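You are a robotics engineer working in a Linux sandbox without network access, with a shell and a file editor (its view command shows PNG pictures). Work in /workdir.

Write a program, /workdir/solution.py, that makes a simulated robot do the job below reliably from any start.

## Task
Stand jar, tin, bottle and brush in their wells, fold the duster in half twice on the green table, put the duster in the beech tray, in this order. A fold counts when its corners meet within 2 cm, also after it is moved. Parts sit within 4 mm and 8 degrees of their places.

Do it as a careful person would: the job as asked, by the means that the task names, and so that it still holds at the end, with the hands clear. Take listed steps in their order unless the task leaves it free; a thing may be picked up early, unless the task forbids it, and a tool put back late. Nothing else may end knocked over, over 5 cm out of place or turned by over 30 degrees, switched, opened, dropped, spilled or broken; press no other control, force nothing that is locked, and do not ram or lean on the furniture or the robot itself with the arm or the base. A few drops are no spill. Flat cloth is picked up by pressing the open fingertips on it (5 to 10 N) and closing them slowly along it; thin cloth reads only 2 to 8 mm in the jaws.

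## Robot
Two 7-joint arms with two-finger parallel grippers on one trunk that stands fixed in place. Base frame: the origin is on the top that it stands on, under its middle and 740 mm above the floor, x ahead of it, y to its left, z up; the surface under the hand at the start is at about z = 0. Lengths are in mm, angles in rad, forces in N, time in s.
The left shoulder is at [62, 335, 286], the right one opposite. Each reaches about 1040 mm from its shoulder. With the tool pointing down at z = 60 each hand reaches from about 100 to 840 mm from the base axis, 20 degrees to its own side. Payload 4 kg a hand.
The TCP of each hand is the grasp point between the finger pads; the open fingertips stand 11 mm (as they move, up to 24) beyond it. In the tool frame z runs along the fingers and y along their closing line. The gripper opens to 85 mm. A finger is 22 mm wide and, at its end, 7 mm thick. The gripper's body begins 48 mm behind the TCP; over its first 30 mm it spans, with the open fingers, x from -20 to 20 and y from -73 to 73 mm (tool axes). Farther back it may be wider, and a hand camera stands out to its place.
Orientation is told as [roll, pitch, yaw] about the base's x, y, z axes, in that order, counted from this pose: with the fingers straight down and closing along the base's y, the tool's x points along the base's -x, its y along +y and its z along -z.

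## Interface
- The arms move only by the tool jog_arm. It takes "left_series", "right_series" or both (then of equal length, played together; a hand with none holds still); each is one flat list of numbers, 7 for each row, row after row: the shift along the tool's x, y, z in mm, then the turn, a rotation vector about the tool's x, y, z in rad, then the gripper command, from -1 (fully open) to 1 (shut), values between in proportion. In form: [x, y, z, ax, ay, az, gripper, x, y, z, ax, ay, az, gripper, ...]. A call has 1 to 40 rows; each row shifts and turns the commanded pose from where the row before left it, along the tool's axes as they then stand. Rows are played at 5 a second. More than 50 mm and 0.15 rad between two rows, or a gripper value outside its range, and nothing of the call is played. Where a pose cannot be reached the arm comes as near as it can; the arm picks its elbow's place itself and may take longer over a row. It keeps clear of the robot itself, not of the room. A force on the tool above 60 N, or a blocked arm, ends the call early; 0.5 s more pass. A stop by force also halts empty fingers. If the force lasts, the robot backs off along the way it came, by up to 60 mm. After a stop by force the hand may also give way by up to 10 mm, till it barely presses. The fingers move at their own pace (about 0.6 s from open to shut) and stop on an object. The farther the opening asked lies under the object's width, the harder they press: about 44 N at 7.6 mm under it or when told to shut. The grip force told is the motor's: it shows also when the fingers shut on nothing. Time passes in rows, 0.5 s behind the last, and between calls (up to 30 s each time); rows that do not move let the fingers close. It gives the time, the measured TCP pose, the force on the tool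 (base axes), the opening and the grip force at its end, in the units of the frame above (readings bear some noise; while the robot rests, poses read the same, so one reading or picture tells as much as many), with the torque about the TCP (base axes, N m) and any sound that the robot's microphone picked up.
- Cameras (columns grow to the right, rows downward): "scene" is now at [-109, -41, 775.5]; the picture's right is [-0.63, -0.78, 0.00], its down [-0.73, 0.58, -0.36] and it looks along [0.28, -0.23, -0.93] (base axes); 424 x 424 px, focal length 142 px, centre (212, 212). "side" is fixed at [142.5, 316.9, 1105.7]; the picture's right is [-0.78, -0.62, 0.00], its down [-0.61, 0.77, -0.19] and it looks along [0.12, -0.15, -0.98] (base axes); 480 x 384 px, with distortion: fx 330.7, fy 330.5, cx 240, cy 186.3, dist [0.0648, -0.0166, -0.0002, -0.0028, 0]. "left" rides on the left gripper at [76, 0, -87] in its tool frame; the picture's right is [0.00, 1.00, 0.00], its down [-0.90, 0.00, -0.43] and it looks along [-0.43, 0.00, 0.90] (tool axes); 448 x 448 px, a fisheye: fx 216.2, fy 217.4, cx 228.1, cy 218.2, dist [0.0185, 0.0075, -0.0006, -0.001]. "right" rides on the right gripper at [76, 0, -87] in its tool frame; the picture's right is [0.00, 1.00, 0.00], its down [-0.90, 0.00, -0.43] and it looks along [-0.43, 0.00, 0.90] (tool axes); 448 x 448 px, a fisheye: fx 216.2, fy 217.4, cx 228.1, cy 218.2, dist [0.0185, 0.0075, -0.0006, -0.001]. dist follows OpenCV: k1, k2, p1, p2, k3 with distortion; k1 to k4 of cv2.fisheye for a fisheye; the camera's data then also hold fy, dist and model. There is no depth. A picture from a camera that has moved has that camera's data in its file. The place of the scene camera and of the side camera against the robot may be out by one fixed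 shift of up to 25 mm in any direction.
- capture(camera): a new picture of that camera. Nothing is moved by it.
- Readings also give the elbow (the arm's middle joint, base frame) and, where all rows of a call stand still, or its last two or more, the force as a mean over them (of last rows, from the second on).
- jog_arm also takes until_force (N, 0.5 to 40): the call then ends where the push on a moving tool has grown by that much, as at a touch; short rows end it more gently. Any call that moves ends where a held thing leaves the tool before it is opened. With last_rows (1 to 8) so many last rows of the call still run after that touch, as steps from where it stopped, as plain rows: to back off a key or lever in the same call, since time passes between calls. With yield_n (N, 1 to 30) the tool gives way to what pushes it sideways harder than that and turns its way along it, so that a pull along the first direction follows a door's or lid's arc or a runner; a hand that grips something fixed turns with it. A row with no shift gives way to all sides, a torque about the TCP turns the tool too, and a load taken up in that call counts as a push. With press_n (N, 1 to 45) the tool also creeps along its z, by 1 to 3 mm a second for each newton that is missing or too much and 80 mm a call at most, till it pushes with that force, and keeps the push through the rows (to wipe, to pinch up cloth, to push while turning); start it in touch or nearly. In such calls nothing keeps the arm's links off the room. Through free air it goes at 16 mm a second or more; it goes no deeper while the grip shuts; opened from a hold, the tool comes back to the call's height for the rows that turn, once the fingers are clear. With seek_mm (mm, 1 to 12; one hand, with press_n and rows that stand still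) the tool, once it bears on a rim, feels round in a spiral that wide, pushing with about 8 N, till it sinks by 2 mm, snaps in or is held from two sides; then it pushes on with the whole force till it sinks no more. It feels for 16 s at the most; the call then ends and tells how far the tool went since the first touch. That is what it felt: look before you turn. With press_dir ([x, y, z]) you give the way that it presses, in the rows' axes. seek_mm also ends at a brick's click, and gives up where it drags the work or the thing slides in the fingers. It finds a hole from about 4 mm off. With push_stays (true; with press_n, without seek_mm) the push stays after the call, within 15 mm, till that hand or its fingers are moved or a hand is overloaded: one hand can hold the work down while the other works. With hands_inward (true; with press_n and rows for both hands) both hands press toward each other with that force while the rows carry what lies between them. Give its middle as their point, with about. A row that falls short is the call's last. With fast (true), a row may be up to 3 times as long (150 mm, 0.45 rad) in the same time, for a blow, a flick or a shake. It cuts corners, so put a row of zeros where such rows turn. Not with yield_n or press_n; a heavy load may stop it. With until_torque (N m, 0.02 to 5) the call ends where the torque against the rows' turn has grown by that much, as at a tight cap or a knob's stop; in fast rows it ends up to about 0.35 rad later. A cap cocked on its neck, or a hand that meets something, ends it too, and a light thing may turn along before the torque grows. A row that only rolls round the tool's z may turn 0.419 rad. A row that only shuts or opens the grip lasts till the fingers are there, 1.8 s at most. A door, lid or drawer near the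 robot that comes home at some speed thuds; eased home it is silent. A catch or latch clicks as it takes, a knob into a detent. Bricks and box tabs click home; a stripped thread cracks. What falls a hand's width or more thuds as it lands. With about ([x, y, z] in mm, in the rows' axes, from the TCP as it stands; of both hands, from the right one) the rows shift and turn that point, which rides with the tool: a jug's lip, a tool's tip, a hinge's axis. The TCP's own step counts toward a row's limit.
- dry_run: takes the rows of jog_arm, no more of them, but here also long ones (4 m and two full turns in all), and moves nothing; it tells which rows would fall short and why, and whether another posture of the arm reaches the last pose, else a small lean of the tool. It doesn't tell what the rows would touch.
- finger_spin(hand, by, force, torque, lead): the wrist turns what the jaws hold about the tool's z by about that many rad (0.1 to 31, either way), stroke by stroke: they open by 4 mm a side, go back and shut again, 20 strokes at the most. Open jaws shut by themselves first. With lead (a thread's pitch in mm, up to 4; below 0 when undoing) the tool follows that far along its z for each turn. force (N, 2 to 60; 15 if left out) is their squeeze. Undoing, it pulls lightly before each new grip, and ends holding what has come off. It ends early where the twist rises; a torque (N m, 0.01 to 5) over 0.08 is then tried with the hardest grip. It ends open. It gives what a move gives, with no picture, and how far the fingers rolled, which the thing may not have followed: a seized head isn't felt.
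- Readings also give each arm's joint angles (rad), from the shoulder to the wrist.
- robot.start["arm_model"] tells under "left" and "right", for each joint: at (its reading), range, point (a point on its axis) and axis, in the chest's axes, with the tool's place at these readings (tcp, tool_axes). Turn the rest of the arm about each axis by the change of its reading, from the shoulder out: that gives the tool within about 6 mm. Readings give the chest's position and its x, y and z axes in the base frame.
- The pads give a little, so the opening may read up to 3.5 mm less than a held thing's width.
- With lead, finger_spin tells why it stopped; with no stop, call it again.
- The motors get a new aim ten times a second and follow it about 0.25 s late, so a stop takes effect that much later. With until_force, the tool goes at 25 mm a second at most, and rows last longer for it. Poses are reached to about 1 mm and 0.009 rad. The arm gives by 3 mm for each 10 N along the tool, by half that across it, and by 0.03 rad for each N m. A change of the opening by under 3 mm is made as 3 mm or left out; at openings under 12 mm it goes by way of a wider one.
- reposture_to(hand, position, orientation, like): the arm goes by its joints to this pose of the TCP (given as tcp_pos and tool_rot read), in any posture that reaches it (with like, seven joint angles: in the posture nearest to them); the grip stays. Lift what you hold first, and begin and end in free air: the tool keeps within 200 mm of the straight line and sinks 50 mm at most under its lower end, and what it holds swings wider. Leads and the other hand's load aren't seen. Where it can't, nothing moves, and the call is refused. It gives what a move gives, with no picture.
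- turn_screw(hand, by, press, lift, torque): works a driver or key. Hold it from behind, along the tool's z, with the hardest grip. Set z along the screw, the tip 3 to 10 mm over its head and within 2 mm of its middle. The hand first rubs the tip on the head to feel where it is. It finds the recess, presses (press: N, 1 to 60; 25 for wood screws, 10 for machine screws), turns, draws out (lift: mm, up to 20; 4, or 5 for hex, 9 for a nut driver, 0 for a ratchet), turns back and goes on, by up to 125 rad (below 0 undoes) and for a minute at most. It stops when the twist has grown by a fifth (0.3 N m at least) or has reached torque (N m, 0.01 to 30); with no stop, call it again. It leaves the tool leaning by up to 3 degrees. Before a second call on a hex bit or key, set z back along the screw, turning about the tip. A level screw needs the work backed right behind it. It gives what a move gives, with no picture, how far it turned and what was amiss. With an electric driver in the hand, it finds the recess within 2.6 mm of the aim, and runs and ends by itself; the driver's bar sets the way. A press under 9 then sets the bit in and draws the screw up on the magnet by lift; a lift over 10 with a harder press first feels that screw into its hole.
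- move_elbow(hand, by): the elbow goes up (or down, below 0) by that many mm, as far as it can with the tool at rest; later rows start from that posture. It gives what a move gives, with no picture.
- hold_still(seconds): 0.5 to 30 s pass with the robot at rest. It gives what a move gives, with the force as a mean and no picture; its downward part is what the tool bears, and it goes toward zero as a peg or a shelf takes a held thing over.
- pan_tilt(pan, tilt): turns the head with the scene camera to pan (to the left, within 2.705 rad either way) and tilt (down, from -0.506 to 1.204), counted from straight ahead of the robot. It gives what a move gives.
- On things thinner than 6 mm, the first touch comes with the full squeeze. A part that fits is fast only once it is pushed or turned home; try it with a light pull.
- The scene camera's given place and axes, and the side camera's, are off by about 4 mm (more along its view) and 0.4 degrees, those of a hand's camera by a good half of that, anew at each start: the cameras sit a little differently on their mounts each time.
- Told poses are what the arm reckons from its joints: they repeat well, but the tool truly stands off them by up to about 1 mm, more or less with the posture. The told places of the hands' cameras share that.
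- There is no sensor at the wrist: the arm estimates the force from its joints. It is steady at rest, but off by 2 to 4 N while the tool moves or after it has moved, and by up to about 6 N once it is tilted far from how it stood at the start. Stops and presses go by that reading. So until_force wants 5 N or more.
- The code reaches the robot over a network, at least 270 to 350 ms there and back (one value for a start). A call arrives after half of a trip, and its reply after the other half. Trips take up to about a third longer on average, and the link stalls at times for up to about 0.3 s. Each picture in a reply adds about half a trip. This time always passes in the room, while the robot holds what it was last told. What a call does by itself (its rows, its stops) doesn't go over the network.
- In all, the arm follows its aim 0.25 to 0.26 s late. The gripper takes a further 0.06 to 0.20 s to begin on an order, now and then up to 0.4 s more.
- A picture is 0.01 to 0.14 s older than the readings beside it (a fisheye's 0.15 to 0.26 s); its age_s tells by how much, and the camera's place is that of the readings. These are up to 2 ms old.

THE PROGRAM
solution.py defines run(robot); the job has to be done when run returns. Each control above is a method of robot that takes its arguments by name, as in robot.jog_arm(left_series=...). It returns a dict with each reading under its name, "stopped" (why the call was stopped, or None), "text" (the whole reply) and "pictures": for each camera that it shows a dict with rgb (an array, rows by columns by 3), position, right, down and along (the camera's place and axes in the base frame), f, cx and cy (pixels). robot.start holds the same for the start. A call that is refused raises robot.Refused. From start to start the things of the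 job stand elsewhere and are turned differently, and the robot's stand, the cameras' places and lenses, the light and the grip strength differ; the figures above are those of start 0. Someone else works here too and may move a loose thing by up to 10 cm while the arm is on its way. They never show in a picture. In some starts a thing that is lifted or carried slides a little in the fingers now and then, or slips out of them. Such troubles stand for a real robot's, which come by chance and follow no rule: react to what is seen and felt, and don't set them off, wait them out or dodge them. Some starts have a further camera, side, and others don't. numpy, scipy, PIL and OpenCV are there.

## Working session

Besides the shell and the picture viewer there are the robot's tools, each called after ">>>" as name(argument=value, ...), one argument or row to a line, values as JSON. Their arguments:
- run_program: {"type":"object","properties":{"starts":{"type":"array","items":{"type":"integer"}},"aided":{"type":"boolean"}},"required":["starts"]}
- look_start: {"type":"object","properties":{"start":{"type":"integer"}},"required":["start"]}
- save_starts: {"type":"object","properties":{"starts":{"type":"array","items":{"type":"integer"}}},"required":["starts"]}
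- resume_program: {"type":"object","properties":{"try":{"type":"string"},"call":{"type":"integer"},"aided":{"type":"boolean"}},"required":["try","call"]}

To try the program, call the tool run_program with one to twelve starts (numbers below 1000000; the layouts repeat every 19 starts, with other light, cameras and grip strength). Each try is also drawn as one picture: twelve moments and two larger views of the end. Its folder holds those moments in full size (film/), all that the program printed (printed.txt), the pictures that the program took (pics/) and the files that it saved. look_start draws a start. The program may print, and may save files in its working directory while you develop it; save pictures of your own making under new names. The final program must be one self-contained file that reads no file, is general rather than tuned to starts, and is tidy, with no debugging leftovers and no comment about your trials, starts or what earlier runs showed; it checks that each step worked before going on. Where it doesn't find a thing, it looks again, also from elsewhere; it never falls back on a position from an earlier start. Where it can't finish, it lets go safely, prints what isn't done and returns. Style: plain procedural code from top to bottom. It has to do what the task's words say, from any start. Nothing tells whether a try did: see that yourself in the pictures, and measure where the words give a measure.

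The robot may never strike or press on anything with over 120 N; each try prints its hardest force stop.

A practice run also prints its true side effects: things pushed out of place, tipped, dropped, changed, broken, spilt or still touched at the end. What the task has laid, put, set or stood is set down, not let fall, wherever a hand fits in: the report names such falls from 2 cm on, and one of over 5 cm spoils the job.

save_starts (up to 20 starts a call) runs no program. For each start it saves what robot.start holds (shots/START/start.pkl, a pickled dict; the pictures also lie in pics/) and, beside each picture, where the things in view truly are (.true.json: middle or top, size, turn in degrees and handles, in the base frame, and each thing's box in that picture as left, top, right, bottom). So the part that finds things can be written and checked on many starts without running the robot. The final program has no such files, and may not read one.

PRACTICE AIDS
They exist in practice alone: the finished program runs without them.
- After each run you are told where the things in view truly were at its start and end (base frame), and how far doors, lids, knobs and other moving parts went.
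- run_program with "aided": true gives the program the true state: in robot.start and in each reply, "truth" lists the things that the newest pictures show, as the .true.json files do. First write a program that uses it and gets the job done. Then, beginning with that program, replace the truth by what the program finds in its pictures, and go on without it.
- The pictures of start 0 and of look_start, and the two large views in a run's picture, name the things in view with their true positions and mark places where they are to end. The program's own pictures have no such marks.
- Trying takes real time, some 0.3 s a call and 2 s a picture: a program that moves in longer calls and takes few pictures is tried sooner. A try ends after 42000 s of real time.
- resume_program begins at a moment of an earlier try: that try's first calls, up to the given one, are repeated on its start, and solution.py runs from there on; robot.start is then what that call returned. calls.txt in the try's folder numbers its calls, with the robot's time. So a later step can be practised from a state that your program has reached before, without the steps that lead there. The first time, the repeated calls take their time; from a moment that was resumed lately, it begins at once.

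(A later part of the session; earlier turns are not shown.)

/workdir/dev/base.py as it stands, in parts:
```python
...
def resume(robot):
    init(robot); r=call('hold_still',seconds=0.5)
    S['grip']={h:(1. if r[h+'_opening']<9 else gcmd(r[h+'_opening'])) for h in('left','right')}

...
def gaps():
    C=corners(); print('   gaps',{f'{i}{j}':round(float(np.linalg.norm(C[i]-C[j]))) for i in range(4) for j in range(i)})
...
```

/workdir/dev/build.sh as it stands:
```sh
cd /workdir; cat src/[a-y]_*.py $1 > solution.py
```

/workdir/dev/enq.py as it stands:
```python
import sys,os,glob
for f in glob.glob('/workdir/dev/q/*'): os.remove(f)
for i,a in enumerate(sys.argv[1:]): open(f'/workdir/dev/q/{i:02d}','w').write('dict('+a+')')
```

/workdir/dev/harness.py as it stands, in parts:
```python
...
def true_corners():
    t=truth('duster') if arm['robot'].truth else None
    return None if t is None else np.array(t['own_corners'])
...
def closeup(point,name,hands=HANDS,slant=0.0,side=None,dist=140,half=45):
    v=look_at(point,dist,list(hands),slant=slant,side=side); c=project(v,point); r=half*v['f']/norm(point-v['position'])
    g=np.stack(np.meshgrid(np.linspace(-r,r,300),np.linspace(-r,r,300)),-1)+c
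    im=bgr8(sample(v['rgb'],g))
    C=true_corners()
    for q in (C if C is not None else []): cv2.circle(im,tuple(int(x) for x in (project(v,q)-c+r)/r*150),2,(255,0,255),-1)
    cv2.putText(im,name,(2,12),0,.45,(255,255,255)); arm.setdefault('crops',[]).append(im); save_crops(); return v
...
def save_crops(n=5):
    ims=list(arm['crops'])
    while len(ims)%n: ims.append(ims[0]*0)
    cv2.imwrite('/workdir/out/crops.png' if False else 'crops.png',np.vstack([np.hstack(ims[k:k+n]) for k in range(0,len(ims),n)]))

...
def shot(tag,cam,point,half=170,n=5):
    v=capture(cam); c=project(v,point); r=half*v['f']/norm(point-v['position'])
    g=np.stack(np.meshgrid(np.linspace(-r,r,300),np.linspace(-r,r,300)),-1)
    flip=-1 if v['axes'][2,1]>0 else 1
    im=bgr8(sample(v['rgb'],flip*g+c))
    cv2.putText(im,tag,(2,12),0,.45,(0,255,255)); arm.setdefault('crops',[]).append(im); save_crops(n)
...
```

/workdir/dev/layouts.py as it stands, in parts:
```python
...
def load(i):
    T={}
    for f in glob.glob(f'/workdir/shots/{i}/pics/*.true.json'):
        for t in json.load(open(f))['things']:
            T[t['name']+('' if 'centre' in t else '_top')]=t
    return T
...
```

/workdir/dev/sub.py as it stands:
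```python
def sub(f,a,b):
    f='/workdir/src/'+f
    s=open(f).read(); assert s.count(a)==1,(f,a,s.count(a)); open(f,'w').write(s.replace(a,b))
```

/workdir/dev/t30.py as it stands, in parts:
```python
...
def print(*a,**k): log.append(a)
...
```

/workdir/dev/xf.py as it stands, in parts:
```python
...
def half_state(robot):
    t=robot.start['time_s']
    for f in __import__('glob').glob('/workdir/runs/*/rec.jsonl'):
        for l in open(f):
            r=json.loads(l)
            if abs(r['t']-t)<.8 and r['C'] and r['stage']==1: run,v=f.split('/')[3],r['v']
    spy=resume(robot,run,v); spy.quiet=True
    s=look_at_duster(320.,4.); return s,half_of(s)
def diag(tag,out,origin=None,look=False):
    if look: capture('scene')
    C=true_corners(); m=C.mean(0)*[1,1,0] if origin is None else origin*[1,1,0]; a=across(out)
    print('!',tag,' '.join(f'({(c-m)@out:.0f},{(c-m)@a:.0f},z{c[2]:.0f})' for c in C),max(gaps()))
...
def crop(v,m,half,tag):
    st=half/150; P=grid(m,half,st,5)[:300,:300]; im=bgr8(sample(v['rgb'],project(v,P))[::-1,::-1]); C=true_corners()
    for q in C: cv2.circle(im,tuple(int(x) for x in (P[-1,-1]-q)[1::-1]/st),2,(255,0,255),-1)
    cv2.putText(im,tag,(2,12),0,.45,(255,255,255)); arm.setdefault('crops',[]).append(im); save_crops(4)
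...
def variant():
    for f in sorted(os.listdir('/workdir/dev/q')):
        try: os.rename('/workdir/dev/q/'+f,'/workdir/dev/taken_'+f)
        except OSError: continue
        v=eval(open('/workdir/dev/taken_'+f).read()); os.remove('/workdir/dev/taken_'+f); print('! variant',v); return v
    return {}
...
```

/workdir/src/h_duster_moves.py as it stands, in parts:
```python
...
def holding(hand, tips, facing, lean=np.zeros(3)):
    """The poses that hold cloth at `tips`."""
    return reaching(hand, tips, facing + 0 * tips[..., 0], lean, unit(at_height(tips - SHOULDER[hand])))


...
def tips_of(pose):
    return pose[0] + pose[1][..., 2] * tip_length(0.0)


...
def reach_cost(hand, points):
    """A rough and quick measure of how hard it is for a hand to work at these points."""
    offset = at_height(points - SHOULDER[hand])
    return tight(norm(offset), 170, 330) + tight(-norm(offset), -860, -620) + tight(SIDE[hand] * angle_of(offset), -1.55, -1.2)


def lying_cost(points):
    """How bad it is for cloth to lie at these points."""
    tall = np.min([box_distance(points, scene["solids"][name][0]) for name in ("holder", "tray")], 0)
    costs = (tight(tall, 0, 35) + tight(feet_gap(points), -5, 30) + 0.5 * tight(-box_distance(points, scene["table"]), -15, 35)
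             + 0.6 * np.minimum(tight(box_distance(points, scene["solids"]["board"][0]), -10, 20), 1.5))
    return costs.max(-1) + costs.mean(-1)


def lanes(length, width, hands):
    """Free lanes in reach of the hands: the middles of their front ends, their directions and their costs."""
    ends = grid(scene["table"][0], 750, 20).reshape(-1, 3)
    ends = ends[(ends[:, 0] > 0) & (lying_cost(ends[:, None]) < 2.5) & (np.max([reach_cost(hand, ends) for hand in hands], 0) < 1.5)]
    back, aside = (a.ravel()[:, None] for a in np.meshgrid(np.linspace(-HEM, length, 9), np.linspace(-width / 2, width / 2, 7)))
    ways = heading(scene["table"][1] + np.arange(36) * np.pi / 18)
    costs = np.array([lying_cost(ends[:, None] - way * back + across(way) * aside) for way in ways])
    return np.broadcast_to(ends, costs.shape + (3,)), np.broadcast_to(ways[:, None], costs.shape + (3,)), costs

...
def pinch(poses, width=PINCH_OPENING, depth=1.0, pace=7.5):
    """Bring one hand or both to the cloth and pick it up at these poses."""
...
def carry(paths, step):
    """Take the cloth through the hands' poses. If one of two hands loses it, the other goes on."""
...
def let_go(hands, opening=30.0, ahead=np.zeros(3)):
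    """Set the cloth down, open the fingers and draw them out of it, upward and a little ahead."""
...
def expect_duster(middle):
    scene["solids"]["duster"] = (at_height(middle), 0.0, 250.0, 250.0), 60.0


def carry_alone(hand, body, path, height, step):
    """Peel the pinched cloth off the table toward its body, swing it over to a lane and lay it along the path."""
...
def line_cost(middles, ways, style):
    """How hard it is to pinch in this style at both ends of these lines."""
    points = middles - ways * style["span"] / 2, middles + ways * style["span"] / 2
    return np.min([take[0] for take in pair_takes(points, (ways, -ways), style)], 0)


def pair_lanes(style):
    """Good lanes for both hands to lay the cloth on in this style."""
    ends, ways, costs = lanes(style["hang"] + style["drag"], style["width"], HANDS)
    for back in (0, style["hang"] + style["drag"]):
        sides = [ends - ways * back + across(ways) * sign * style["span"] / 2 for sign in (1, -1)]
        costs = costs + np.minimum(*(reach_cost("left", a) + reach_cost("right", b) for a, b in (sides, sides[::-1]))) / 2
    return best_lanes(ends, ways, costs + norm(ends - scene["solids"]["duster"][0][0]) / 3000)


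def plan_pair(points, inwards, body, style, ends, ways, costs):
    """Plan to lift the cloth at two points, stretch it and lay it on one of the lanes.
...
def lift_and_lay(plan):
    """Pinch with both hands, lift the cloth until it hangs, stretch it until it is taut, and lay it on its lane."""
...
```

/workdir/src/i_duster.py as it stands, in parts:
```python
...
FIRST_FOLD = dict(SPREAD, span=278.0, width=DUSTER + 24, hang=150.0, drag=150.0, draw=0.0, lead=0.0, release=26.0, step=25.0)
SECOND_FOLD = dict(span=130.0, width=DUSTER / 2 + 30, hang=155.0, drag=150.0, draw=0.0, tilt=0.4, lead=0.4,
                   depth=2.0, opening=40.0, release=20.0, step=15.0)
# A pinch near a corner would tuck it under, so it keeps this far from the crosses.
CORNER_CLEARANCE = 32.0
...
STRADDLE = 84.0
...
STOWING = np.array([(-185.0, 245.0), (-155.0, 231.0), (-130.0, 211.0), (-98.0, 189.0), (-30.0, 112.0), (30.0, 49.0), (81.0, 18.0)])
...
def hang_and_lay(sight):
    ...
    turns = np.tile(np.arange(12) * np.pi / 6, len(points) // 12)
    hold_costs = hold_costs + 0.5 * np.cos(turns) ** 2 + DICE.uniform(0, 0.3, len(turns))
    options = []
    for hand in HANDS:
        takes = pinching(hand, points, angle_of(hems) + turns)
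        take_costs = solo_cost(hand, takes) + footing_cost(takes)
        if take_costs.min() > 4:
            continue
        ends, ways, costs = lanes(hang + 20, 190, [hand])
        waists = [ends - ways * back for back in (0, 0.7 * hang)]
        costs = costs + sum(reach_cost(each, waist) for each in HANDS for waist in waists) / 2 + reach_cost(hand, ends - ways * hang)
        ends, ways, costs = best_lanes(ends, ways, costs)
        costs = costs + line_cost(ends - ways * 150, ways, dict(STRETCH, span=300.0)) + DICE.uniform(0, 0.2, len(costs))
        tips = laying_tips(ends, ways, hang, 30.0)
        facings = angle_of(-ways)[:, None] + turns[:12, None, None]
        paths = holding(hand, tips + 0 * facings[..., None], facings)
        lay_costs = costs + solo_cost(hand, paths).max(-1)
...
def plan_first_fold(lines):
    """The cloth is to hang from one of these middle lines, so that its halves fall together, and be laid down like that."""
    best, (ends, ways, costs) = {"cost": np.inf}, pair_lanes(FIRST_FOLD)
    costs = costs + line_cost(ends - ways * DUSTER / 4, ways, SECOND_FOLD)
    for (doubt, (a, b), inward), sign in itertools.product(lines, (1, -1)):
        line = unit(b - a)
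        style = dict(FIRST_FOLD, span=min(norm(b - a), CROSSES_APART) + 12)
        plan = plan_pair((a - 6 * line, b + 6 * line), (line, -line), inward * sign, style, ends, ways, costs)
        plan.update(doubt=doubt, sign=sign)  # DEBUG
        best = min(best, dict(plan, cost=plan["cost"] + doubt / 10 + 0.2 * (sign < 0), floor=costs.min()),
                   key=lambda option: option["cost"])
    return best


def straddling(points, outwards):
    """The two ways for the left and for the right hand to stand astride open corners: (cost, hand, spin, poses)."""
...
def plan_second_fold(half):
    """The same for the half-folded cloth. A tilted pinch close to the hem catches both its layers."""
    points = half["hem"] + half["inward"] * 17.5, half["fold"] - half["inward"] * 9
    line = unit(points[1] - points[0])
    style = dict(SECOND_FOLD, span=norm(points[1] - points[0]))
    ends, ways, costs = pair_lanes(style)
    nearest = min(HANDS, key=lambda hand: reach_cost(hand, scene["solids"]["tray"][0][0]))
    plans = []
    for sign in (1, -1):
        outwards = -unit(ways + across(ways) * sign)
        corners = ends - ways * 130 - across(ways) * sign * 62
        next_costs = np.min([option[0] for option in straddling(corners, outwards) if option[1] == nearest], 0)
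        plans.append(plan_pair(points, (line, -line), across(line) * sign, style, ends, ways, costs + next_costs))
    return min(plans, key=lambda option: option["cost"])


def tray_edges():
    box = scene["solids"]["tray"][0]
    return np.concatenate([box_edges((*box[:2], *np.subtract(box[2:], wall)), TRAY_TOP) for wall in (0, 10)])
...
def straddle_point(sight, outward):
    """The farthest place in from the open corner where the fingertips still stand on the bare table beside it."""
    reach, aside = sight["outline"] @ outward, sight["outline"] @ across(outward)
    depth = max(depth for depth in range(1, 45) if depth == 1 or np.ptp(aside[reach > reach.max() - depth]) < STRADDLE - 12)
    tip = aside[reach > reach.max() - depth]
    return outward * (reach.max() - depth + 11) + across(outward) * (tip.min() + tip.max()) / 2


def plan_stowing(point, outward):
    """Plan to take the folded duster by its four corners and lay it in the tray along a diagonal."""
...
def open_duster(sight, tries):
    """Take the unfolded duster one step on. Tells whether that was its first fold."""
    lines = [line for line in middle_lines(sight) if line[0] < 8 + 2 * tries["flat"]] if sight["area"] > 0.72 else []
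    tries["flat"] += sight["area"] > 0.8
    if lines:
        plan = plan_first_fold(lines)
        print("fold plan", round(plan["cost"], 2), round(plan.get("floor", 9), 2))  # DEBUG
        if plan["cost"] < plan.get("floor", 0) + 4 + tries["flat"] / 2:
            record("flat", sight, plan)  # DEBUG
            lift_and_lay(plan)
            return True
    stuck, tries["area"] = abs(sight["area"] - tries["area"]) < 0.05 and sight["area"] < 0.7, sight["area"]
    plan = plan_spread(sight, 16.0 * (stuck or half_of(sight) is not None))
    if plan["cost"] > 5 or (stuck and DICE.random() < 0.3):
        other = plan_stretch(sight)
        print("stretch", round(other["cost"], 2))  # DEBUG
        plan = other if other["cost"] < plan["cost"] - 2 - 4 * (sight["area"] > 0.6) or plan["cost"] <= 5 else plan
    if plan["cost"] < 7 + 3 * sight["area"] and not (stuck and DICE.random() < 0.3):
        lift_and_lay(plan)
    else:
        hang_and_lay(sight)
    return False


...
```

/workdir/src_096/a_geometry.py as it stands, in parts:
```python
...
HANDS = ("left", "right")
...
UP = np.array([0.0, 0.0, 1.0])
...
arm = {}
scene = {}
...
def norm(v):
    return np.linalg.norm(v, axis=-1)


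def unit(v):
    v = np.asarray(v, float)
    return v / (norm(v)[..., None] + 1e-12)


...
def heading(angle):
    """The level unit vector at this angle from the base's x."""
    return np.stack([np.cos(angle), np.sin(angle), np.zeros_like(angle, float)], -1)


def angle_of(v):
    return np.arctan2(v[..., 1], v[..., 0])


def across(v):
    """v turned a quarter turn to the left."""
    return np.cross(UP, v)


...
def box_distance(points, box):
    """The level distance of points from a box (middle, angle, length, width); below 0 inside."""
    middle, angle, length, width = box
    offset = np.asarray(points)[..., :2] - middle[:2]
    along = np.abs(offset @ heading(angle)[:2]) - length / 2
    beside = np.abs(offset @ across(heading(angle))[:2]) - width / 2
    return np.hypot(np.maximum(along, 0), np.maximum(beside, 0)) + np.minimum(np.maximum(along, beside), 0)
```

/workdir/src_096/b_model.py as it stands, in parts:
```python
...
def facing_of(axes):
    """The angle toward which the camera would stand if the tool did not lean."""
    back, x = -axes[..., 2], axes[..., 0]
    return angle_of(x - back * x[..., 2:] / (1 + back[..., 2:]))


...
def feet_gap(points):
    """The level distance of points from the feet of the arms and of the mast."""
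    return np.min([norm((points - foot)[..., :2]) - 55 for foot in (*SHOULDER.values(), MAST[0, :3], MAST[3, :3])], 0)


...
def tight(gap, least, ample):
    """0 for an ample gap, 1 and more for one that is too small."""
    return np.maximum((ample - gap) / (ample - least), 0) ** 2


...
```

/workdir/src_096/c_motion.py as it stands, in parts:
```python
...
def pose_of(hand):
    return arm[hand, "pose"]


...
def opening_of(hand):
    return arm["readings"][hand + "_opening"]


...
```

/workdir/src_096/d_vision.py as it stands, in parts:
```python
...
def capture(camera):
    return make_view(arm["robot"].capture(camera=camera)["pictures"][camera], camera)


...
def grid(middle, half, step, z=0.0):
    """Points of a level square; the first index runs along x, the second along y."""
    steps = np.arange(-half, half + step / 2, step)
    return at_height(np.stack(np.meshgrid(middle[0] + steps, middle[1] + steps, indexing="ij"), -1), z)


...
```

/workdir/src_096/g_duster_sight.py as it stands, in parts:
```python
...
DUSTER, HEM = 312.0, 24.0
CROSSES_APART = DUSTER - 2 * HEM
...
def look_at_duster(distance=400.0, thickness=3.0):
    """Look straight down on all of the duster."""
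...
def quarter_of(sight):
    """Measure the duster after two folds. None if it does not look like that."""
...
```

View /workdir/out/t.png

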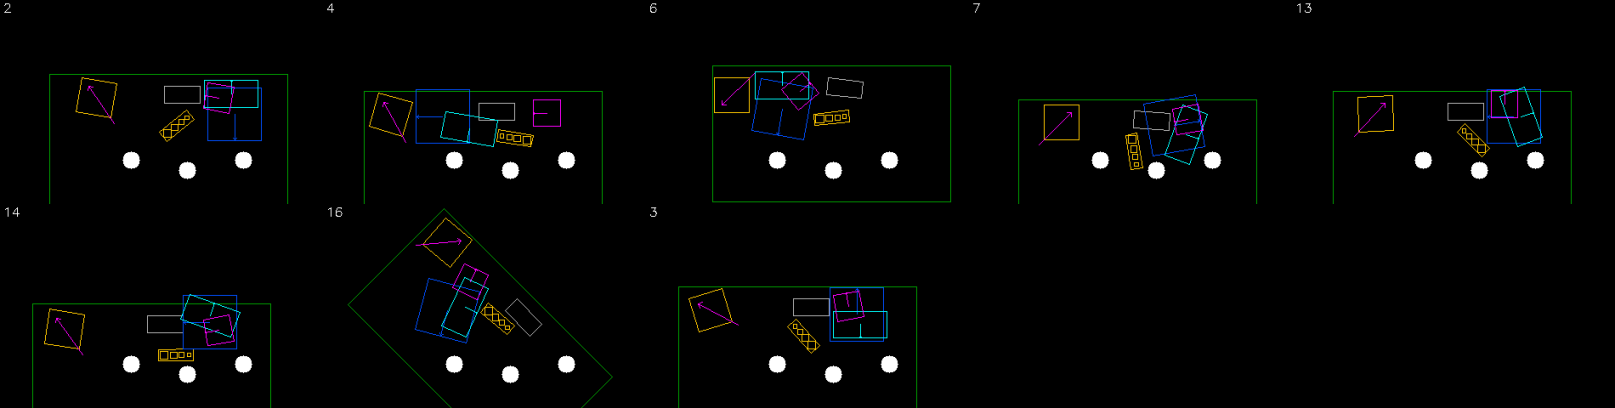

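```bash
cd /workdir; python3 - <<'EOF'
exec(open('/workdir/dev/sub.py').read())
H='h_duster_moves.py'; I='i_duster.py'
sub(H,'''def lying_cost(points):
    """How bad it is for cloth to lie at these points."""
    tall = np.min([box_distance(points, scene["solids"][name][0]) for name in ("holder", "tray")], 0)
    costs = (tight(tall, 0, 35) + tight(feet_gap(points), -5, 30) + 0.5 * tight(-box_distance(points, scene["table"]), -15, 35)
             + 0.6 * np.minimum(tight(box_distance(points, scene["solids"]["board"][0]), -10, 20), 1.5))
    return costs.max(-1) + costs.mean(-1)


def lanes(length, width, hands):
    """Free lanes in reach of the hands: the middles of their front ends, their directions and their costs."""
    ends = grid(scene["table"][0], 750, 20).reshape(-1, 3)
    ends = ends[(ends[:, 0] > 0) & (lying_cost(ends[:, None]) < 2.5) & (np.max([reach_cost(hand, ends) for hand in hands], 0) < 1.5)]
    back, aside = (a.ravel()[:, None] for a in np.meshgrid(np.linspace(-HEM, length, 9), np.linspace(-width / 2, width / 2, 7)))
    ways = heading(scene["table"][1] + np.arange(36) * np.pi / 18)
    costs = np.array([lying_cost(ends[:, None] - way * back + across(way) * aside) for way in ways])
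''','''def lying_cost(points, stays=True):
    """How bad it is for cloth to lie at these points or, where it does not stay, to be dragged over them."""
    tall = np.min([box_distance(points, scene["solids"][name][0]) for name in ("holder", "tray")], 0)
    uneven = (0.5 * tight(-box_distance(points, scene["table"]), -15, 35)
              + 0.6 * np.minimum(tight(box_distance(points, scene["solids"]["board"][0]), -10, 20), 1.5))
    costs = tight(tall, 0, 35) + tight(feet_gap(points), -5, 30) + np.where(stays, uneven, np.minimum(uneven / 3, 0.4))
    return costs.max(-1) + costs.mean(-1)


def lanes(hang, drag, width, hands):
    """Free lanes in reach of the hands: the middles of their front ends, their directions and their costs."""
    ends = grid(scene["table"][0], 750, 20).reshape(-1, 3)
    ends = ends[(ends[:, 0] > 0) & (lying_cost(ends[:, None]) < 2.5) & (np.max([reach_cost(hand, ends) for hand in hands], 0) < 1.5)]
    backs = np.r_[np.linspace(-HEM, hang + 10, 7), hang + drag * np.array([0.4, 0.7, 1.0])]
    back, aside = (a.ravel()[:, None] for a in np.meshgrid(backs, np.linspace(-width / 2, width / 2, 7)))
    ways = heading(scene["table"][1] + np.arange(36) * np.pi / 18)
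    costs = np.array([lying_cost(ends[:, None] - way * back + across(way) * aside, back[:, 0] < hang + 11) for way in ways])
''')
sub(H,'''lanes(style["hang"] + style["drag"], style["width"], HANDS)''','''lanes(style["hang"], style["drag"], style["width"], HANDS)''')
sub(I,'''lanes(hang + 20, 190, [hand])''','''lanes(hang, 30.0, 190.0, [hand])''')
sub(I,'''    best, (ends, ways, costs) = {"cost": np.inf}, pair_lanes(FIRST_FOLD)
    costs = costs + line_cost(ends - ways * DUSTER / 4, ways, SECOND_FOLD)
    for (doubt, (a, b), inward), sign in itertools.product(lines, (1, -1)):
        line = unit(b - a)
        style = dict(FIRST_FOLD, span=min(norm(b - a), CROSSES_APART) + 12)
        plan = plan_pair((a - 6 * line, b + 6 * line), (line, -line), inward * sign, style, ends, ways, costs)
        plan.update(doubt=doubt, sign=sign)  # DEBUG
        best = min(best, dict(plan, cost=plan["cost"] + doubt / 10 + 0.2 * (sign < 0), floor=costs.min()),
                   key=lambda option: option["cost"])
    return best
''','''    best, floor = {"cost": np.inf}, np.inf
    for drag, price in FOLD_DRAGS:
        if price + 0.3 > best["cost"]:
            break
        ends, ways, costs = pair_lanes(dict(FIRST_FOLD, drag=drag))
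        costs = costs + price + line_cost(ends - ways * DUSTER / 4, ways, SECOND_FOLD)
        floor = min(floor, costs.min())
        for (doubt, (a, b), inward), sign in itertools.product(lines, (1, -1)):
            line = unit(b - a)
            style = dict(FIRST_FOLD, drag=drag, span=min(norm(b - a), CROSSES_APART) + 12)
            plan = plan_pair((a - 6 * line, b + 6 * line), (line, -line), inward * sign, style, ends, ways, costs)
            plan.update(doubt=doubt, sign=sign)  # DEBUG
            best = min(best, dict(plan, cost=plan["cost"] + doubt / 10 + 0.2 * (sign < 0)), key=lambda option: option["cost"])
    return dict(best, floor=floor)
''')
sub(I,'''    style = dict(SECOND_FOLD, span=norm(points[1] - points[0]))
    ends, ways, costs = pair_lanes(style)
    nearest = min(HANDS, key=lambda hand: reach_cost(hand, scene["solids"]["tray"][0][0]))
    plans = []
    for sign in (1, -1):
        outwards = -unit(ways + across(ways) * sign)
        corners = ends - ways * 130 - across(ways) * sign * 62
        next_costs = np.min([option[0] for option in straddling(corners, outwards) if option[1] == nearest], 0)
        plans.append(plan_pair(points, (line, -line), across(line) * sign, style, ends, ways, costs + next_costs))
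    return min(plans, key=lambda option: option["cost"])
''','''    nearest = min(HANDS, key=lambda hand: reach_cost(hand, scene["solids"]["tray"][0][0]))
    plans = []
    for drag, price in FOLD_DRAGS:
        style = dict(SECOND_FOLD, drag=drag, span=norm(points[1] - points[0]))
        ends, ways, costs = pair_lanes(style)
        for sign in (1, -1):
            outwards = -unit(ways + across(ways) * sign)
            corners = ends - ways * 130 - across(ways) * sign * 62
            next_costs = np.min([option[0] for option in straddling(corners, outwards) if option[1] == nearest], 0)
            plans.append(plan_pair(points, (line, -line), across(line) * sign, style, ends, ways, costs + price + next_costs))
    return min(plans, key=lambda option: option["cost"])
''')
sub(I,'''# A pinch near a corner''','''# The drags for a fold, each with its price: the shorter ones are for where there is little room.
FOLD_DRAGS = (150.0, 0.0), (110.0, 0.6), (70.0, 1.6)
# A pinch near a corner''')
sub(I,'''plan.get("floor", 0) + 4''','''plan["floor"] + 4''')
EOF
sed -i 's/out+=f. first {p.get("floor",0):.1f}\/{p\["cost"\]:.1f}./out+=f" first {p.get(\x27floor\x27,0):.1f}\/{p[\x27cost\x27]:.1f} d{p.get(\x27drag\x27)}"/; s/out+=f. second {p\["cost"\]:.1f}./out+=f" second {p[\x27cost\x27]:.1f} d{p.get(\x27drag\x27)}"/' dev/t21.py
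timeout 560 python3 dev/t21.py 0 1 2 3 4 5 6 7 8 9 > out/t21a.txt 2>&1 & timeout 560 python3 dev/t21.py 10 11 12 13 14 15 16 17 18 > out/t21b.txt 2>&1; wait; cat out/t21a.txt out/t21b.txt | grep -v "^edge\|^line" | sed 's/lean.*stow/stow/' | cut -c1-120
```

```text
0: spread 0.6/0.6 first 0.6/1.3 d150.0 second 0.7 d150.0 sw 0.0 stow left 0.1 [ 0. -0.] [ 0.1 -0.3] 7s
1: spread 0.4/0.6 first 0.4/0.9 d150.0 second 0.6 d150.0 sw -0.9 stow left 0.0 [-0. -0.] [ 0.2 -0.2] 10s
2: spread 0.5/0.9 first 0.3/1.2 d150.0 second 0.8 d150.0 sw 0.0 stow left 0.1 [ 0. -0.] [ 0.2 -0.2] 10s
3: spread 0.4/2.4 first 0.4/0.9 d150.0 second 1.0 d150.0 sw 0.2 stow left 0.1 [-0. -0.] [ 0.3 -0.1] 10s
4: spread 1.4/1.9 first 0.9/1.8 d150.0 second 1.4 d150.0 sw -0.7 stow left 0.0 [ 0. -0.] [0.3 0.1] 10s
5: spread 0.4/0.9 first 0.3/0.8 d150.0 second 0.5 d150.0 sw -0.2 stow left 0.1 [ 0. -0.] [ 0.2 -0.2] 9s
6: spread 0.5/0.7 first 0.5/1.0 d150.0 second 0.8 d150.0 sw -0.7 stow left 0.1 [-0. -0.] [0.2 0.2] 11s
7: spread 1.6/2.7 first 1.3/2.1 d150.0 second 1.6 d150.0 sw -1.4 stow left 0.1 [ 0. -0.] [ 0.2 -0.2] 12s
8: spread 0.4/1.0 first 0.4/1.0 d150.0 second 1.0 d150.0 sw 0.0 stow left 0.4 [ 0. -0.] [-0.2  0.2] 11s
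9: spread 0.3/0.5 first 0.3/0.6 d150.0 second 0.6 d150.0 sw -1.4 stow left 0.2 [ 0. -0.] [-0.1 -0.3] 9s
10: spread 0.2/0.9 first 0.2/0.8 d150.0 second 1.8 d150.0 sw -1.6 stow left 0.1 [-0. -0.] [0.2 0.1] 10s
11: spread 0.4/1.2 first 0.4/1.0 d150.0 second 0.8 d150.0 sw -1.0 stow left 0.2 [-0. -0.] [ 0. -0.] 12s
12: spread 0.4/1.3 first 0.4/1.0 d150.0 second 0.8 d150.0 sw -0.5 stow left 0.1 [0. 0.] [0.1 0. ] 11s
13: spread 1.1/1.6 first 0.8/1.5 d150.0 second 3.7 d150.0 sw -0.7 stow left 0.0 [0. 0.] [0.2 0.2] 12s
14: spread 1.4/3.1 first 0.8/1.8 d150.0 second 1.7 d150.0 sw -0.7 stow left 0.0 [0. 0.] [0.2 0.2] 10s
15: spread 0.3/0.4 first 0.4/0.7 d150.0 second 0.6 d150.0 sw 0.2 stow left 0.2 [ 0. -0.] [-0.  -0.3] 6s
16: spread 0.4/0.6 first 0.6/2.1 d110.0 second 0.5 d150.0 sw 0.5 stow left 0.6 [0. 0.] [-0.3 -0.3] 8s
17: spread 0.1/0.6 first 0.2/0.7 d150.0 second 0.4 d150.0 sw 0.0 stow left 0.1 [ 0. -0.] [ 0.2 -0.2] 9s
18: spread 0.5/0.8 first 0.3/1.1 d150.0 second 0.6 d150.0 sw -0.3 stow left 0.4 [ 0. -0.] [-0.2  0.2] 12s
```

```bash
cd /workdir; cat > dev/x44.py <<'EOF'
def held(tag,hand,way):
    capture('scene'); C=true_corners()-tips_of(pose_of(hand)); a=across(way)
    print('!',tag,' '.join(f'({c@way:.0f},{c@a:.0f},{c[2]:.0f})' for c in C),opening_of(hand))
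def stow_v(s,q,V):
    global STRADDLE,STOWING
    bite=V.get('bite',36); STRADDLE=2*bite+12; out=unit(q['ways'].sum(0)); point=straddle_point(s,out); W=min(2*bite+16,84)
    st=np.array(V.get('curve',STOWING),float); d=36-bite
    if 'curve' not in V: st=st+np.c_[np.r_[0,0,0,0,.3,.7,1]*d,np.r_[1,1,1,1,.7,.3,0]*d]
    st[-1,1]=V.get('low',st[-1,1]); STOWING=st
    plan=plan_stowing(point,out); hand=plan['hand']; way=plan['way']; tray=scene['solids']['tray'][0][0]
    diag('quarter',out,point)
    pinch({hand:plan['take']},W,V.get('depth',8.),V.get('pace',4.)); held('gathered',hand,out); shot('gathered',hand,point-out*20,70,5)
    P=plan['path']; k=V.get('mark',3)
    carry_alone(hand,point-out*150,(P[0][:k],P[1][:k]),325.+d,20.); shot('hang','scene',tips_of(pose_of(hand))-UP*100,170,5)
    carry({hand:(P[0][k:],P[1][k:])},V.get('step',20.)); held('laid',hand,way); shot('laid',hand,tray+way*20,130,5)
    expect_duster(tray); let_go([hand],V.get('release',50.),way*V.get('ahead',.4)); s=look_at_duster(240.,6.); diag(f'end A{s["area"]:.2f}',way); crop(s['view'],tray,130,'end')
    m=true_corners().mean(0); closeup(m,'corner',dist=150,half=45,slant=.5,side=angle_of(way)+1.3); save_crops(5)
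def run(robot):
    V=variant()
    try:
        if abs(robot.start['time_s']-T11)<1:
            spy=resume(robot,'062_start11',6); spy.quiet=True
        else:
            s,half=half_state(robot); plan=plan_second_fold(half); lift_and_lay(plan); print('! fold',round(plan['cost'],1),plan['drag'],arm.get('again'),arm['lifted'])
        s=look_at_duster(240.,6.); q=quarter_of(s)
        if not q or max(gaps())>45: diag('bad',unit(true_corners().mean(0)-s['box'][0])); crop(s['view'],s['box'][0],130,'bad'); return
        stow_v(s,q,V)
    except Trouble as t: print('TROUBLE',t)
EOF
head -3 runs/068_start11/calls.txt; grep -n "^ *197\|^197" runs/062_start11/calls.txt | cut -c1-200; python3 - <<'EOF'
import pickle
d=pickle.load(open('/workdir/runs/062_start11/v006.pkl','rb')); print(d['readings']['time_s'], d['scene']['solids'].keys())
EOF
```

```text
1 8.5 s reposture_to
2 16.1 s reposture_to
3 21.3 s jog_arm
197:197 567.7 s capture
567.3 dict_keys(['holder', 'board', 'tray', 'duster', 'jar', 'tin', 'bottle', 'brush'])
```

```bash
cd /workdir; echo "T11=567.7" >> dev/x44.py; sh dev/build.sh "dev/harness.py dev/xf.py dev/x44.py"; python3 dev/enq.py "bite=28" "bite=28" "bite=28" "bite=22" "bite=28"
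```

```text
(no output)
```

>>> resume_program(
  try="096_start15",
  call=194,
  aided=true,
)

```text
start 15: the program ran to its end; ended at 770 s after 40 calls; force stops 0; side effects: none; picture: runs/107_start15/film.png
truly, at the start (base frame, mm): oak holder middle [134.0, 60.0, 14.0], turned -60.0 degrees; beeswax jar middle [304.0, -90.0, 35.0], turned 16.0 degrees; polish tin middle [141.0, -168.0, 43.0], turned -113.0 degrees; oil bottle middle [277.0, -203.0, 15.0], turned 44.0 degrees; stubby brush middle [358.0, -14.0, 45.0], turned -95.0 degrees; duster middle [507.0, 472.0, 26.0], its own corners [[464.0, 505.0, 1.0], [573.0, 540.0, 9.0], [603.0, 498.0, 1.0], [409.0, 470.0, 1.0]], 18% lying open; green table top [88.0, 138.0, 0.0], turned 45.0 degrees; beech tray top [637.0, 301.0, 4.0], turned 42.0 degrees; beech tray middle [637.0, 301.0, 13.0], turned 42.0 degrees; polish board middle [231.0, -119.0, 4.0], turned 43.0 degrees
truly, at the end (base frame, mm): oak holder middle [134.0, 61.0, 14.0], turned -60.0 degrees; beeswax jar middle [100.0, 121.0, 35.0], turned 18.0 degrees; polish tin middle [128.0, 73.0, 43.0], turned 139.0 degrees; oil bottle middle [152.0, 31.0, 50.0], turned 100.0 degrees; stubby brush middle [175.0, -7.0, 53.0], turned -108.0 degrees; duster middle [637.0, 313.0, 16.0], its own corners [[627.0, 227.0, 5.0], [644.0, 213.0, 22.0], [646.0, 212.0, 9.0], [652.0, 226.0, 5.0]], 24% lying open; green table top [88.0, 138.0, 0.0], turned 45.0 degrees; beech tray top [637.0, 301.0, 4.0], turned 42.0 degrees; beech tray middle [637.0, 301.0, 13.0], turned 42.0 degrees
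! variant {'bite': 28}
! fold 0.7 150.0 None [3.7, 2.0]
! quarter (0,-15,z1) (10,-2,z9) (14,1,z4) (7,6,z1) 22
! gathered (-2,0,0) (1,-0,16) (3,-1,14) (3,-0,1) 3.7
! laid (-0,1,1) (2,2,17) (8,1,11) (-0,1,2) 2.7
! end A0.18 (-7,-15,z5) (6,2,z22) (7,4,z9) (-7,10,z5) 28
```

>>> resume_program(
  try="096_start6",
  call=234,
  aided=true,
)

```text
start 6: the program ran to its end; ended at 831 s after 25 calls; force stops 0; side effects: none; picture: runs/108_start6/film.png
truly, at the start (base frame, mm): oak holder middle [306.0, 8.0, 14.0], turned -84.0 degrees; beeswax jar middle [452.0, 95.0, 27.0], turned -3.0 degrees; polish tin middle [463.0, -228.0, 19.0], turned -10.0 degrees; oil bottle middle [521.0, -117.0, 50.0], turned -102.0 degrees; stubby brush middle [481.0, -17.0, 53.0], turned 133.0 degrees; duster middle [209.0, 551.0, 21.0], its own corners [[153.0, 575.0, 1.0], [214.0, 639.0, 5.0], [295.0, 611.0, 2.0], [244.0, 396.0, 11.0]], 27% lying open; green table top [215.0, 10.0, 0.0], turned 90.0 degrees; beech tray top [439.0, 595.0, 4.0], turned 90.0 degrees; polish board middle [481.0, -70.0, 4.0], turned 84.0 degrees; beech tray middle [439.0, 595.0, 13.0], turned 90.0 degrees
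truly, at the end (base frame, mm): oak holder middle [306.0, 7.0, 14.0], turned -84.0 degrees; beeswax jar middle [300.0, 76.0, 35.0], turned -24.0 degrees; polish tin middle [305.0, 21.0, 43.0], turned -169.0 degrees; oil bottle middle [309.0, -28.0, 50.0], turned -142.0 degrees; stubby brush middle [313.0, -71.0, 53.0], turned 94.0 degrees; duster middle [468.0, 189.0, 10.0], its own corners [[368.0, 247.0, 8.0], [453.0, 286.0, 2.0], [427.0, 294.0, 1.0], [396.0, 153.0, 1.0]], 33% lying open; green table top [215.0, 10.0, 0.0], turned 90.0 degrees; beech tray top [439.0, 595.0, 4.0], turned 90.0 degrees; polish board middle [481.0, -70.0, 4.0], turned 84.0 degrees
! variant {'bite': 28}
! fold 0.8 150.0 [2.2] [3.3]
! bad (37,23,z8) (-11,-58,z2) (15,-49,z1) (-41,84,z1) 145
```

>>> resume_program(
  try="062_start11",
  call=197,
  aided=true,
)

```text
start 11: the program ran to its end; ended at 634 s after 23 calls; force stops 0; side effects: none; picture: runs/109_start11/film.png
truly, at the start (base frame, mm): oak holder middle [202.0, 147.0, 14.0], turned -98.0 degrees; beeswax jar middle [367.0, 343.0, 27.0], turned -50.0 degrees; polish tin middle [367.0, 101.0, 43.0], turned 75.0 degrees; oil bottle middle [447.0, 40.0, 15.0], turned -172.0 degrees; stubby brush middle [394.0, 178.0, 53.0], turned -104.0 degrees; duster middle [140.0, 775.0, 23.0], its own corners [[94.0, 778.0, 1.0], [145.0, 854.0, 5.0], [211.0, 844.0, 2.0], [98.0, 695.0, 4.0]], 17% lying open; green table top [115.0, 260.0, 0.0], turned 90.0 degrees; beech tray top [399.0, 795.0, 4.0], turned 92.0 degrees; polish board middle [389.0, 184.0, 4.0], turned 94.0 degrees; beech tray middle [399.0, 795.0, 13.0], turned 92.0 degrees
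truly, at the end (base frame, mm): oak holder middle [203.0, 147.0, 14.0], turned -98.0 degrees; beeswax jar middle [212.0, 215.0, 35.0], turned 76.0 degrees; polish tin middle [205.0, 161.0, 43.0], turned 111.0 degrees; oil bottle middle [198.0, 112.0, 50.0], turned 174.0 degrees; stubby brush middle [192.0, 69.0, 53.0], turned -82.0 degrees; duster middle [403.0, 791.0, 17.0], its own corners [[472.0, 859.0, 6.0], [469.0, 864.0, 9.0], [468.0, 867.0, 19.0], [471.0, 863.0, 26.0]], 21% lying open; green table top [115.0, 260.0, 0.0], turned 90.0 degrees; beech tray top [399.0, 795.0, 4.0], turned 92.0 degrees; beech tray middle [399.0, 795.0, 13.0], turned 92.0 degrees
! variant {'bite': 28}
! quarter (11,-10,z1) (9,5,z1) (14,1,z6) (7,-2,z18) 19
! gathered (1,1,13) (3,0,13) (3,-1,17) (-5,-1,31) 4.2
! laid (0,1,13) (2,-0,14) (4,-2,18) (-5,-2,32) 4.2
! end A0.22 (-2,-4,z6) (-0,1,z9) (1,4,z19) (1,-1,z26) 20
```

>>> resume_program(
  try="062_start11",
  call=197,
  aided=true,
)

```text
start 11: the program ran to its end; ended at 636 s after 23 calls; force stops 0; side effects: none; picture: runs/110_start11/film.png
truly, at the start (base frame, mm): oak holder middle [202.0, 147.0, 14.0], turned -98.0 degrees; beeswax jar middle [367.0, 343.0, 27.0], turned -50.0 degrees; polish tin middle [367.0, 101.0, 43.0], turned 75.0 degrees; oil bottle middle [447.0, 40.0, 15.0], turned -172.0 degrees; stubby brush middle [394.0, 178.0, 53.0], turned -104.0 degrees; duster middle [140.0, 775.0, 23.0], its own corners [[94.0, 778.0, 1.0], [145.0, 854.0, 5.0], [211.0, 844.0, 2.0], [98.0, 695.0, 4.0]], 17% lying open; green table top [115.0, 260.0, 0.0], turned 90.0 degrees; beech tray top [399.0, 795.0, 4.0], turned 92.0 degrees; polish board middle [389.0, 184.0, 4.0], turned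 94.0 degrees; beech tray middle [399.0, 795.0, 13.0], turned 92.0 degrees
truly, at the end (base frame, mm): oak holder middle [203.0, 147.0, 14.0], turned -98.0 degrees; beeswax jar middle [212.0, 215.0, 35.0], turned 76.0 degrees; polish tin middle [205.0, 161.0, 43.0], turned 111.0 degrees; oil bottle middle [198.0, 112.0, 50.0], turned 174.0 degrees; stubby brush middle [192.0, 69.0, 53.0], turned -82.0 degrees; duster middle [380.0, 783.0, 21.0], its own corners [[388.0, 674.0, 1.0], [458.0, 865.0, 5.0], [472.0, 867.0, 8.0], [477.0, 860.0, 14.0]], 29% lying open; green table top [115.0, 260.0, 0.0], turned 90.0 degrees; beech tray top [399.0, 796.0, 4.0], turned 92.0 degrees; beech tray middle [399.0, 796.0, 13.0], turned 92.0 degrees
! variant {'bite': 22}
! quarter (7,-11,z1) (5,4,z1) (10,1,z6) (3,-2,z18) 19
! gathered (1,0,1) (0,-1,1) (1,-0,14) (-8,-1,27) 2.7
! laid (-191,-76,-17) (-0,0,1) (2,-1,14) (-9,-1,27) 2.3
! end A0.31 (-145,-54,z1) (42,27,z5) (53,18,z8) (51,9,z14) 211
```

```bash
cd /workdir; python3 - <<'EOF'
import cv2,numpy as np
ims=[cv2.imread(f'runs/{r}/crops.png') for r in ('107_start15','109_start11','110_start11','108_start6')]
ims=[cv2.copyMakeBorder(i,0,0,0,1500-i.shape[1],0) for i in ims]
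cv2.imwrite('out/t.png',cv2.resize(np.vstack(ims),None,fx=.9,fy=.9,interpolation=cv2.INTER_AREA))
EOF
grep -v "^   \[" runs/108_start6/log.txt | cut -c1-200
```

```text
! variant {'bite': 28}
sight v001 t=753 area 0.50 whole True [(1.02, [544.0, 273.0]), (1.01, [282.0, 280.0])]
   true [[252.0, 292.0, 1.0], [263.0, 302.0, 1.0], [569.0, 296.0, 3.0], [564.0, 298.0, 1.0]] 0.49 gaps [15, 317, 306, 312, 301, 6]
half [131.  131.  132.1] [23.6 25.1 24.5] [[159.3000030517578, 157.60000610351562], [160.10000610351562, 158.10000610351562]] [[-1.0, -0.8], [1.6, -1.0]]
pair 0.79 128 [[412.0, 283.0, 0.0], [407.0, 155.0, 0.0]] -> [[561.0, 263.0, 11.0], [539.0, 137.0, 11.0]] [ 0.98 -0.17  0.  ]
pressed {'left': -2.0, 'right': -2.0} [15.1, 7.0]
lifted [2.2, 1.9]
again left 2.2 -5.0 0.0
pressed {'left': -2.0} [8.5]
lifted [3.3]
! fold 0.8 150.0 [2.2] [3.3]
sight v002 t=831 area 0.32 whole True [(1.02, [460.0, 276.0]), (0.71, [395.0, 233.0]), (0.53, [559.0, 253.0])]
   true [[368.0, 247.0, 8.0], [453.0, 286.0, 2.0], [427.0, 294.0, 1.0], [396.0, 153.0, 1.0]] 0.33 gaps [94, 76, 27, 98, 145, 144]
! bad (37,23,z8) (-11,-58,z2) (15,-49,z1) (-41,84,z1) 145
```

View /workdir/out/t.png

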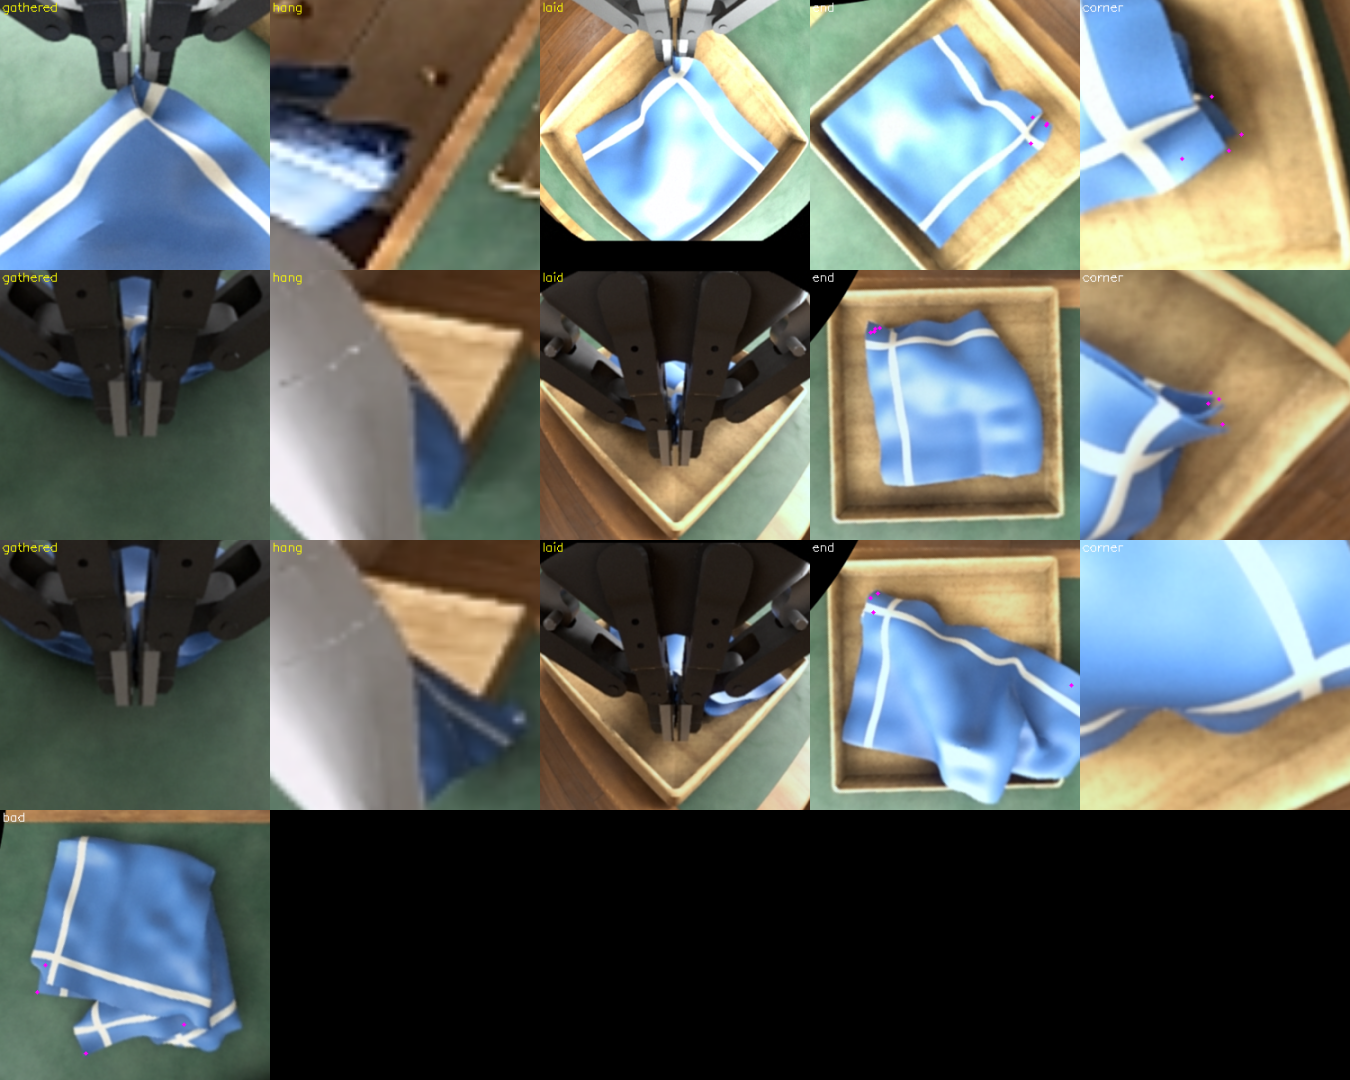

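```bash
cd /workdir; python3 - <<'EOF'
s=open('dev/x44.py').read()
s=s.replace("""carry_alone(hand,point-out*150,(P[0][:k],P[1][:k]),325.+d,20.); shot('hang','scene',tips_of(pose_of(hand))-UP*100,170,5)""","""carry_alone(hand,point-out*150,(P[0][:k],P[1][:k]),325.+d,20.); shot('mid',hand,tips_of(pose_of(hand))*[1,1,.4]-way*40,150,5)""")
s=s.replace("""    plan=plan_stowing(point,out); hand=plan['hand']""","""    plan=plan_stowing(point,out)
    if 'spin' in V or 'lead' in V:
        hand,way=plan['hand'],plan['way']; tips=tips_of(plan['path']); f=facing_of(plan['path'][1][0])
        plan['path']=holding(hand,tips,f,way*np.linspace(V.get('lead0',0),V['lead'],len(tips))[:,None])
    hand=plan['hand']""")
open('dev/x44.py','w').write(s)
EOF
sh dev/build.sh "dev/harness.py dev/xf.py dev/x44.py"
A="[(-235,240),(-205,205),(-135,145),(-60,100),(10,60),(55,35),(90,18)]"
B="[(-260,240),(-235,205),(-170,130),(-90,75),(-10,48),(50,30),(90,18)]"
python3 dev/enq.py "bite=30,curve=$A,mark=4" "bite=30,curve=$B,mark=4" "bite=36,curve=$B,mark=4"
```

```text
(no output)
```

>>> resume_program(
  try="062_start11",
  call=197,
  aided=true,
)

```text
start 11: the program ran to its end; ended at 631 s after 23 calls; force stops 0; side effects: none; picture: runs/111_start11/film.png
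truly, at the start (base frame, mm): oak holder middle [202.0, 147.0, 14.0], turned -98.0 degrees; beeswax jar middle [367.0, 343.0, 27.0], turned -50.0 degrees; polish tin middle [367.0, 101.0, 43.0], turned 75.0 degrees; oil bottle middle [447.0, 40.0, 15.0], turned -172.0 degrees; stubby brush middle [394.0, 178.0, 53.0], turned -104.0 degrees; duster middle [140.0, 775.0, 23.0], its own corners [[94.0, 778.0, 1.0], [145.0, 854.0, 5.0], [211.0, 844.0, 2.0], [98.0, 695.0, 4.0]], 17% lying open; green table top [115.0, 260.0, 0.0], turned 90.0 degrees; beech tray top [399.0, 795.0, 4.0], turned 92.0 degrees; polish board middle [389.0, 184.0, 4.0], turned 94.0 degrees; beech tray middle [399.0, 795.0, 13.0], turned 92.0 degrees
truly, at the end (base frame, mm): oak holder middle [203.0, 147.0, 14.0], turned -98.0 degrees; beeswax jar middle [212.0, 215.0, 35.0], turned 76.0 degrees; polish tin middle [205.0, 161.0, 43.0], turned 111.0 degrees; oil bottle middle [198.0, 112.0, 50.0], turned 174.0 degrees; stubby brush middle [192.0, 69.0, 53.0], turned -82.0 degrees; duster middle [395.0, 803.0, 15.0], its own corners [[464.0, 875.0, 5.0], [457.0, 878.0, 7.0], [470.0, 875.0, 22.0], [469.0, 870.0, 33.0]], 23% lying open; green table top [115.0, 260.0, 0.0], turned 90.0 degrees; beech tray top [399.0, 795.0, 4.0], turned 92.0 degrees; beech tray middle [399.0, 795.0, 13.0], turned 92.0 degrees
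! variant {'bite': 30, 'curve': [(-235, 240), (-205, 205), (-135, 145), (-60, 100), (10, 60), (55, 35), (90, 18)], 'mark': 4}
! quarter (13,-11,z1) (11,4,z1) (16,1,z6) (9,-2,z18) 19
! gathered (10,-1,0) (10,0,10) (9,-1,15) (-0,-1,30) 3.4
! laid (9,-1,0) (9,0,10) (7,-1,15) (0,-2,30) 3.4
! end A0.23 (-0,1,z5) (-3,8,z7) (4,-3,z22) (-1,-6,z33) 30
```

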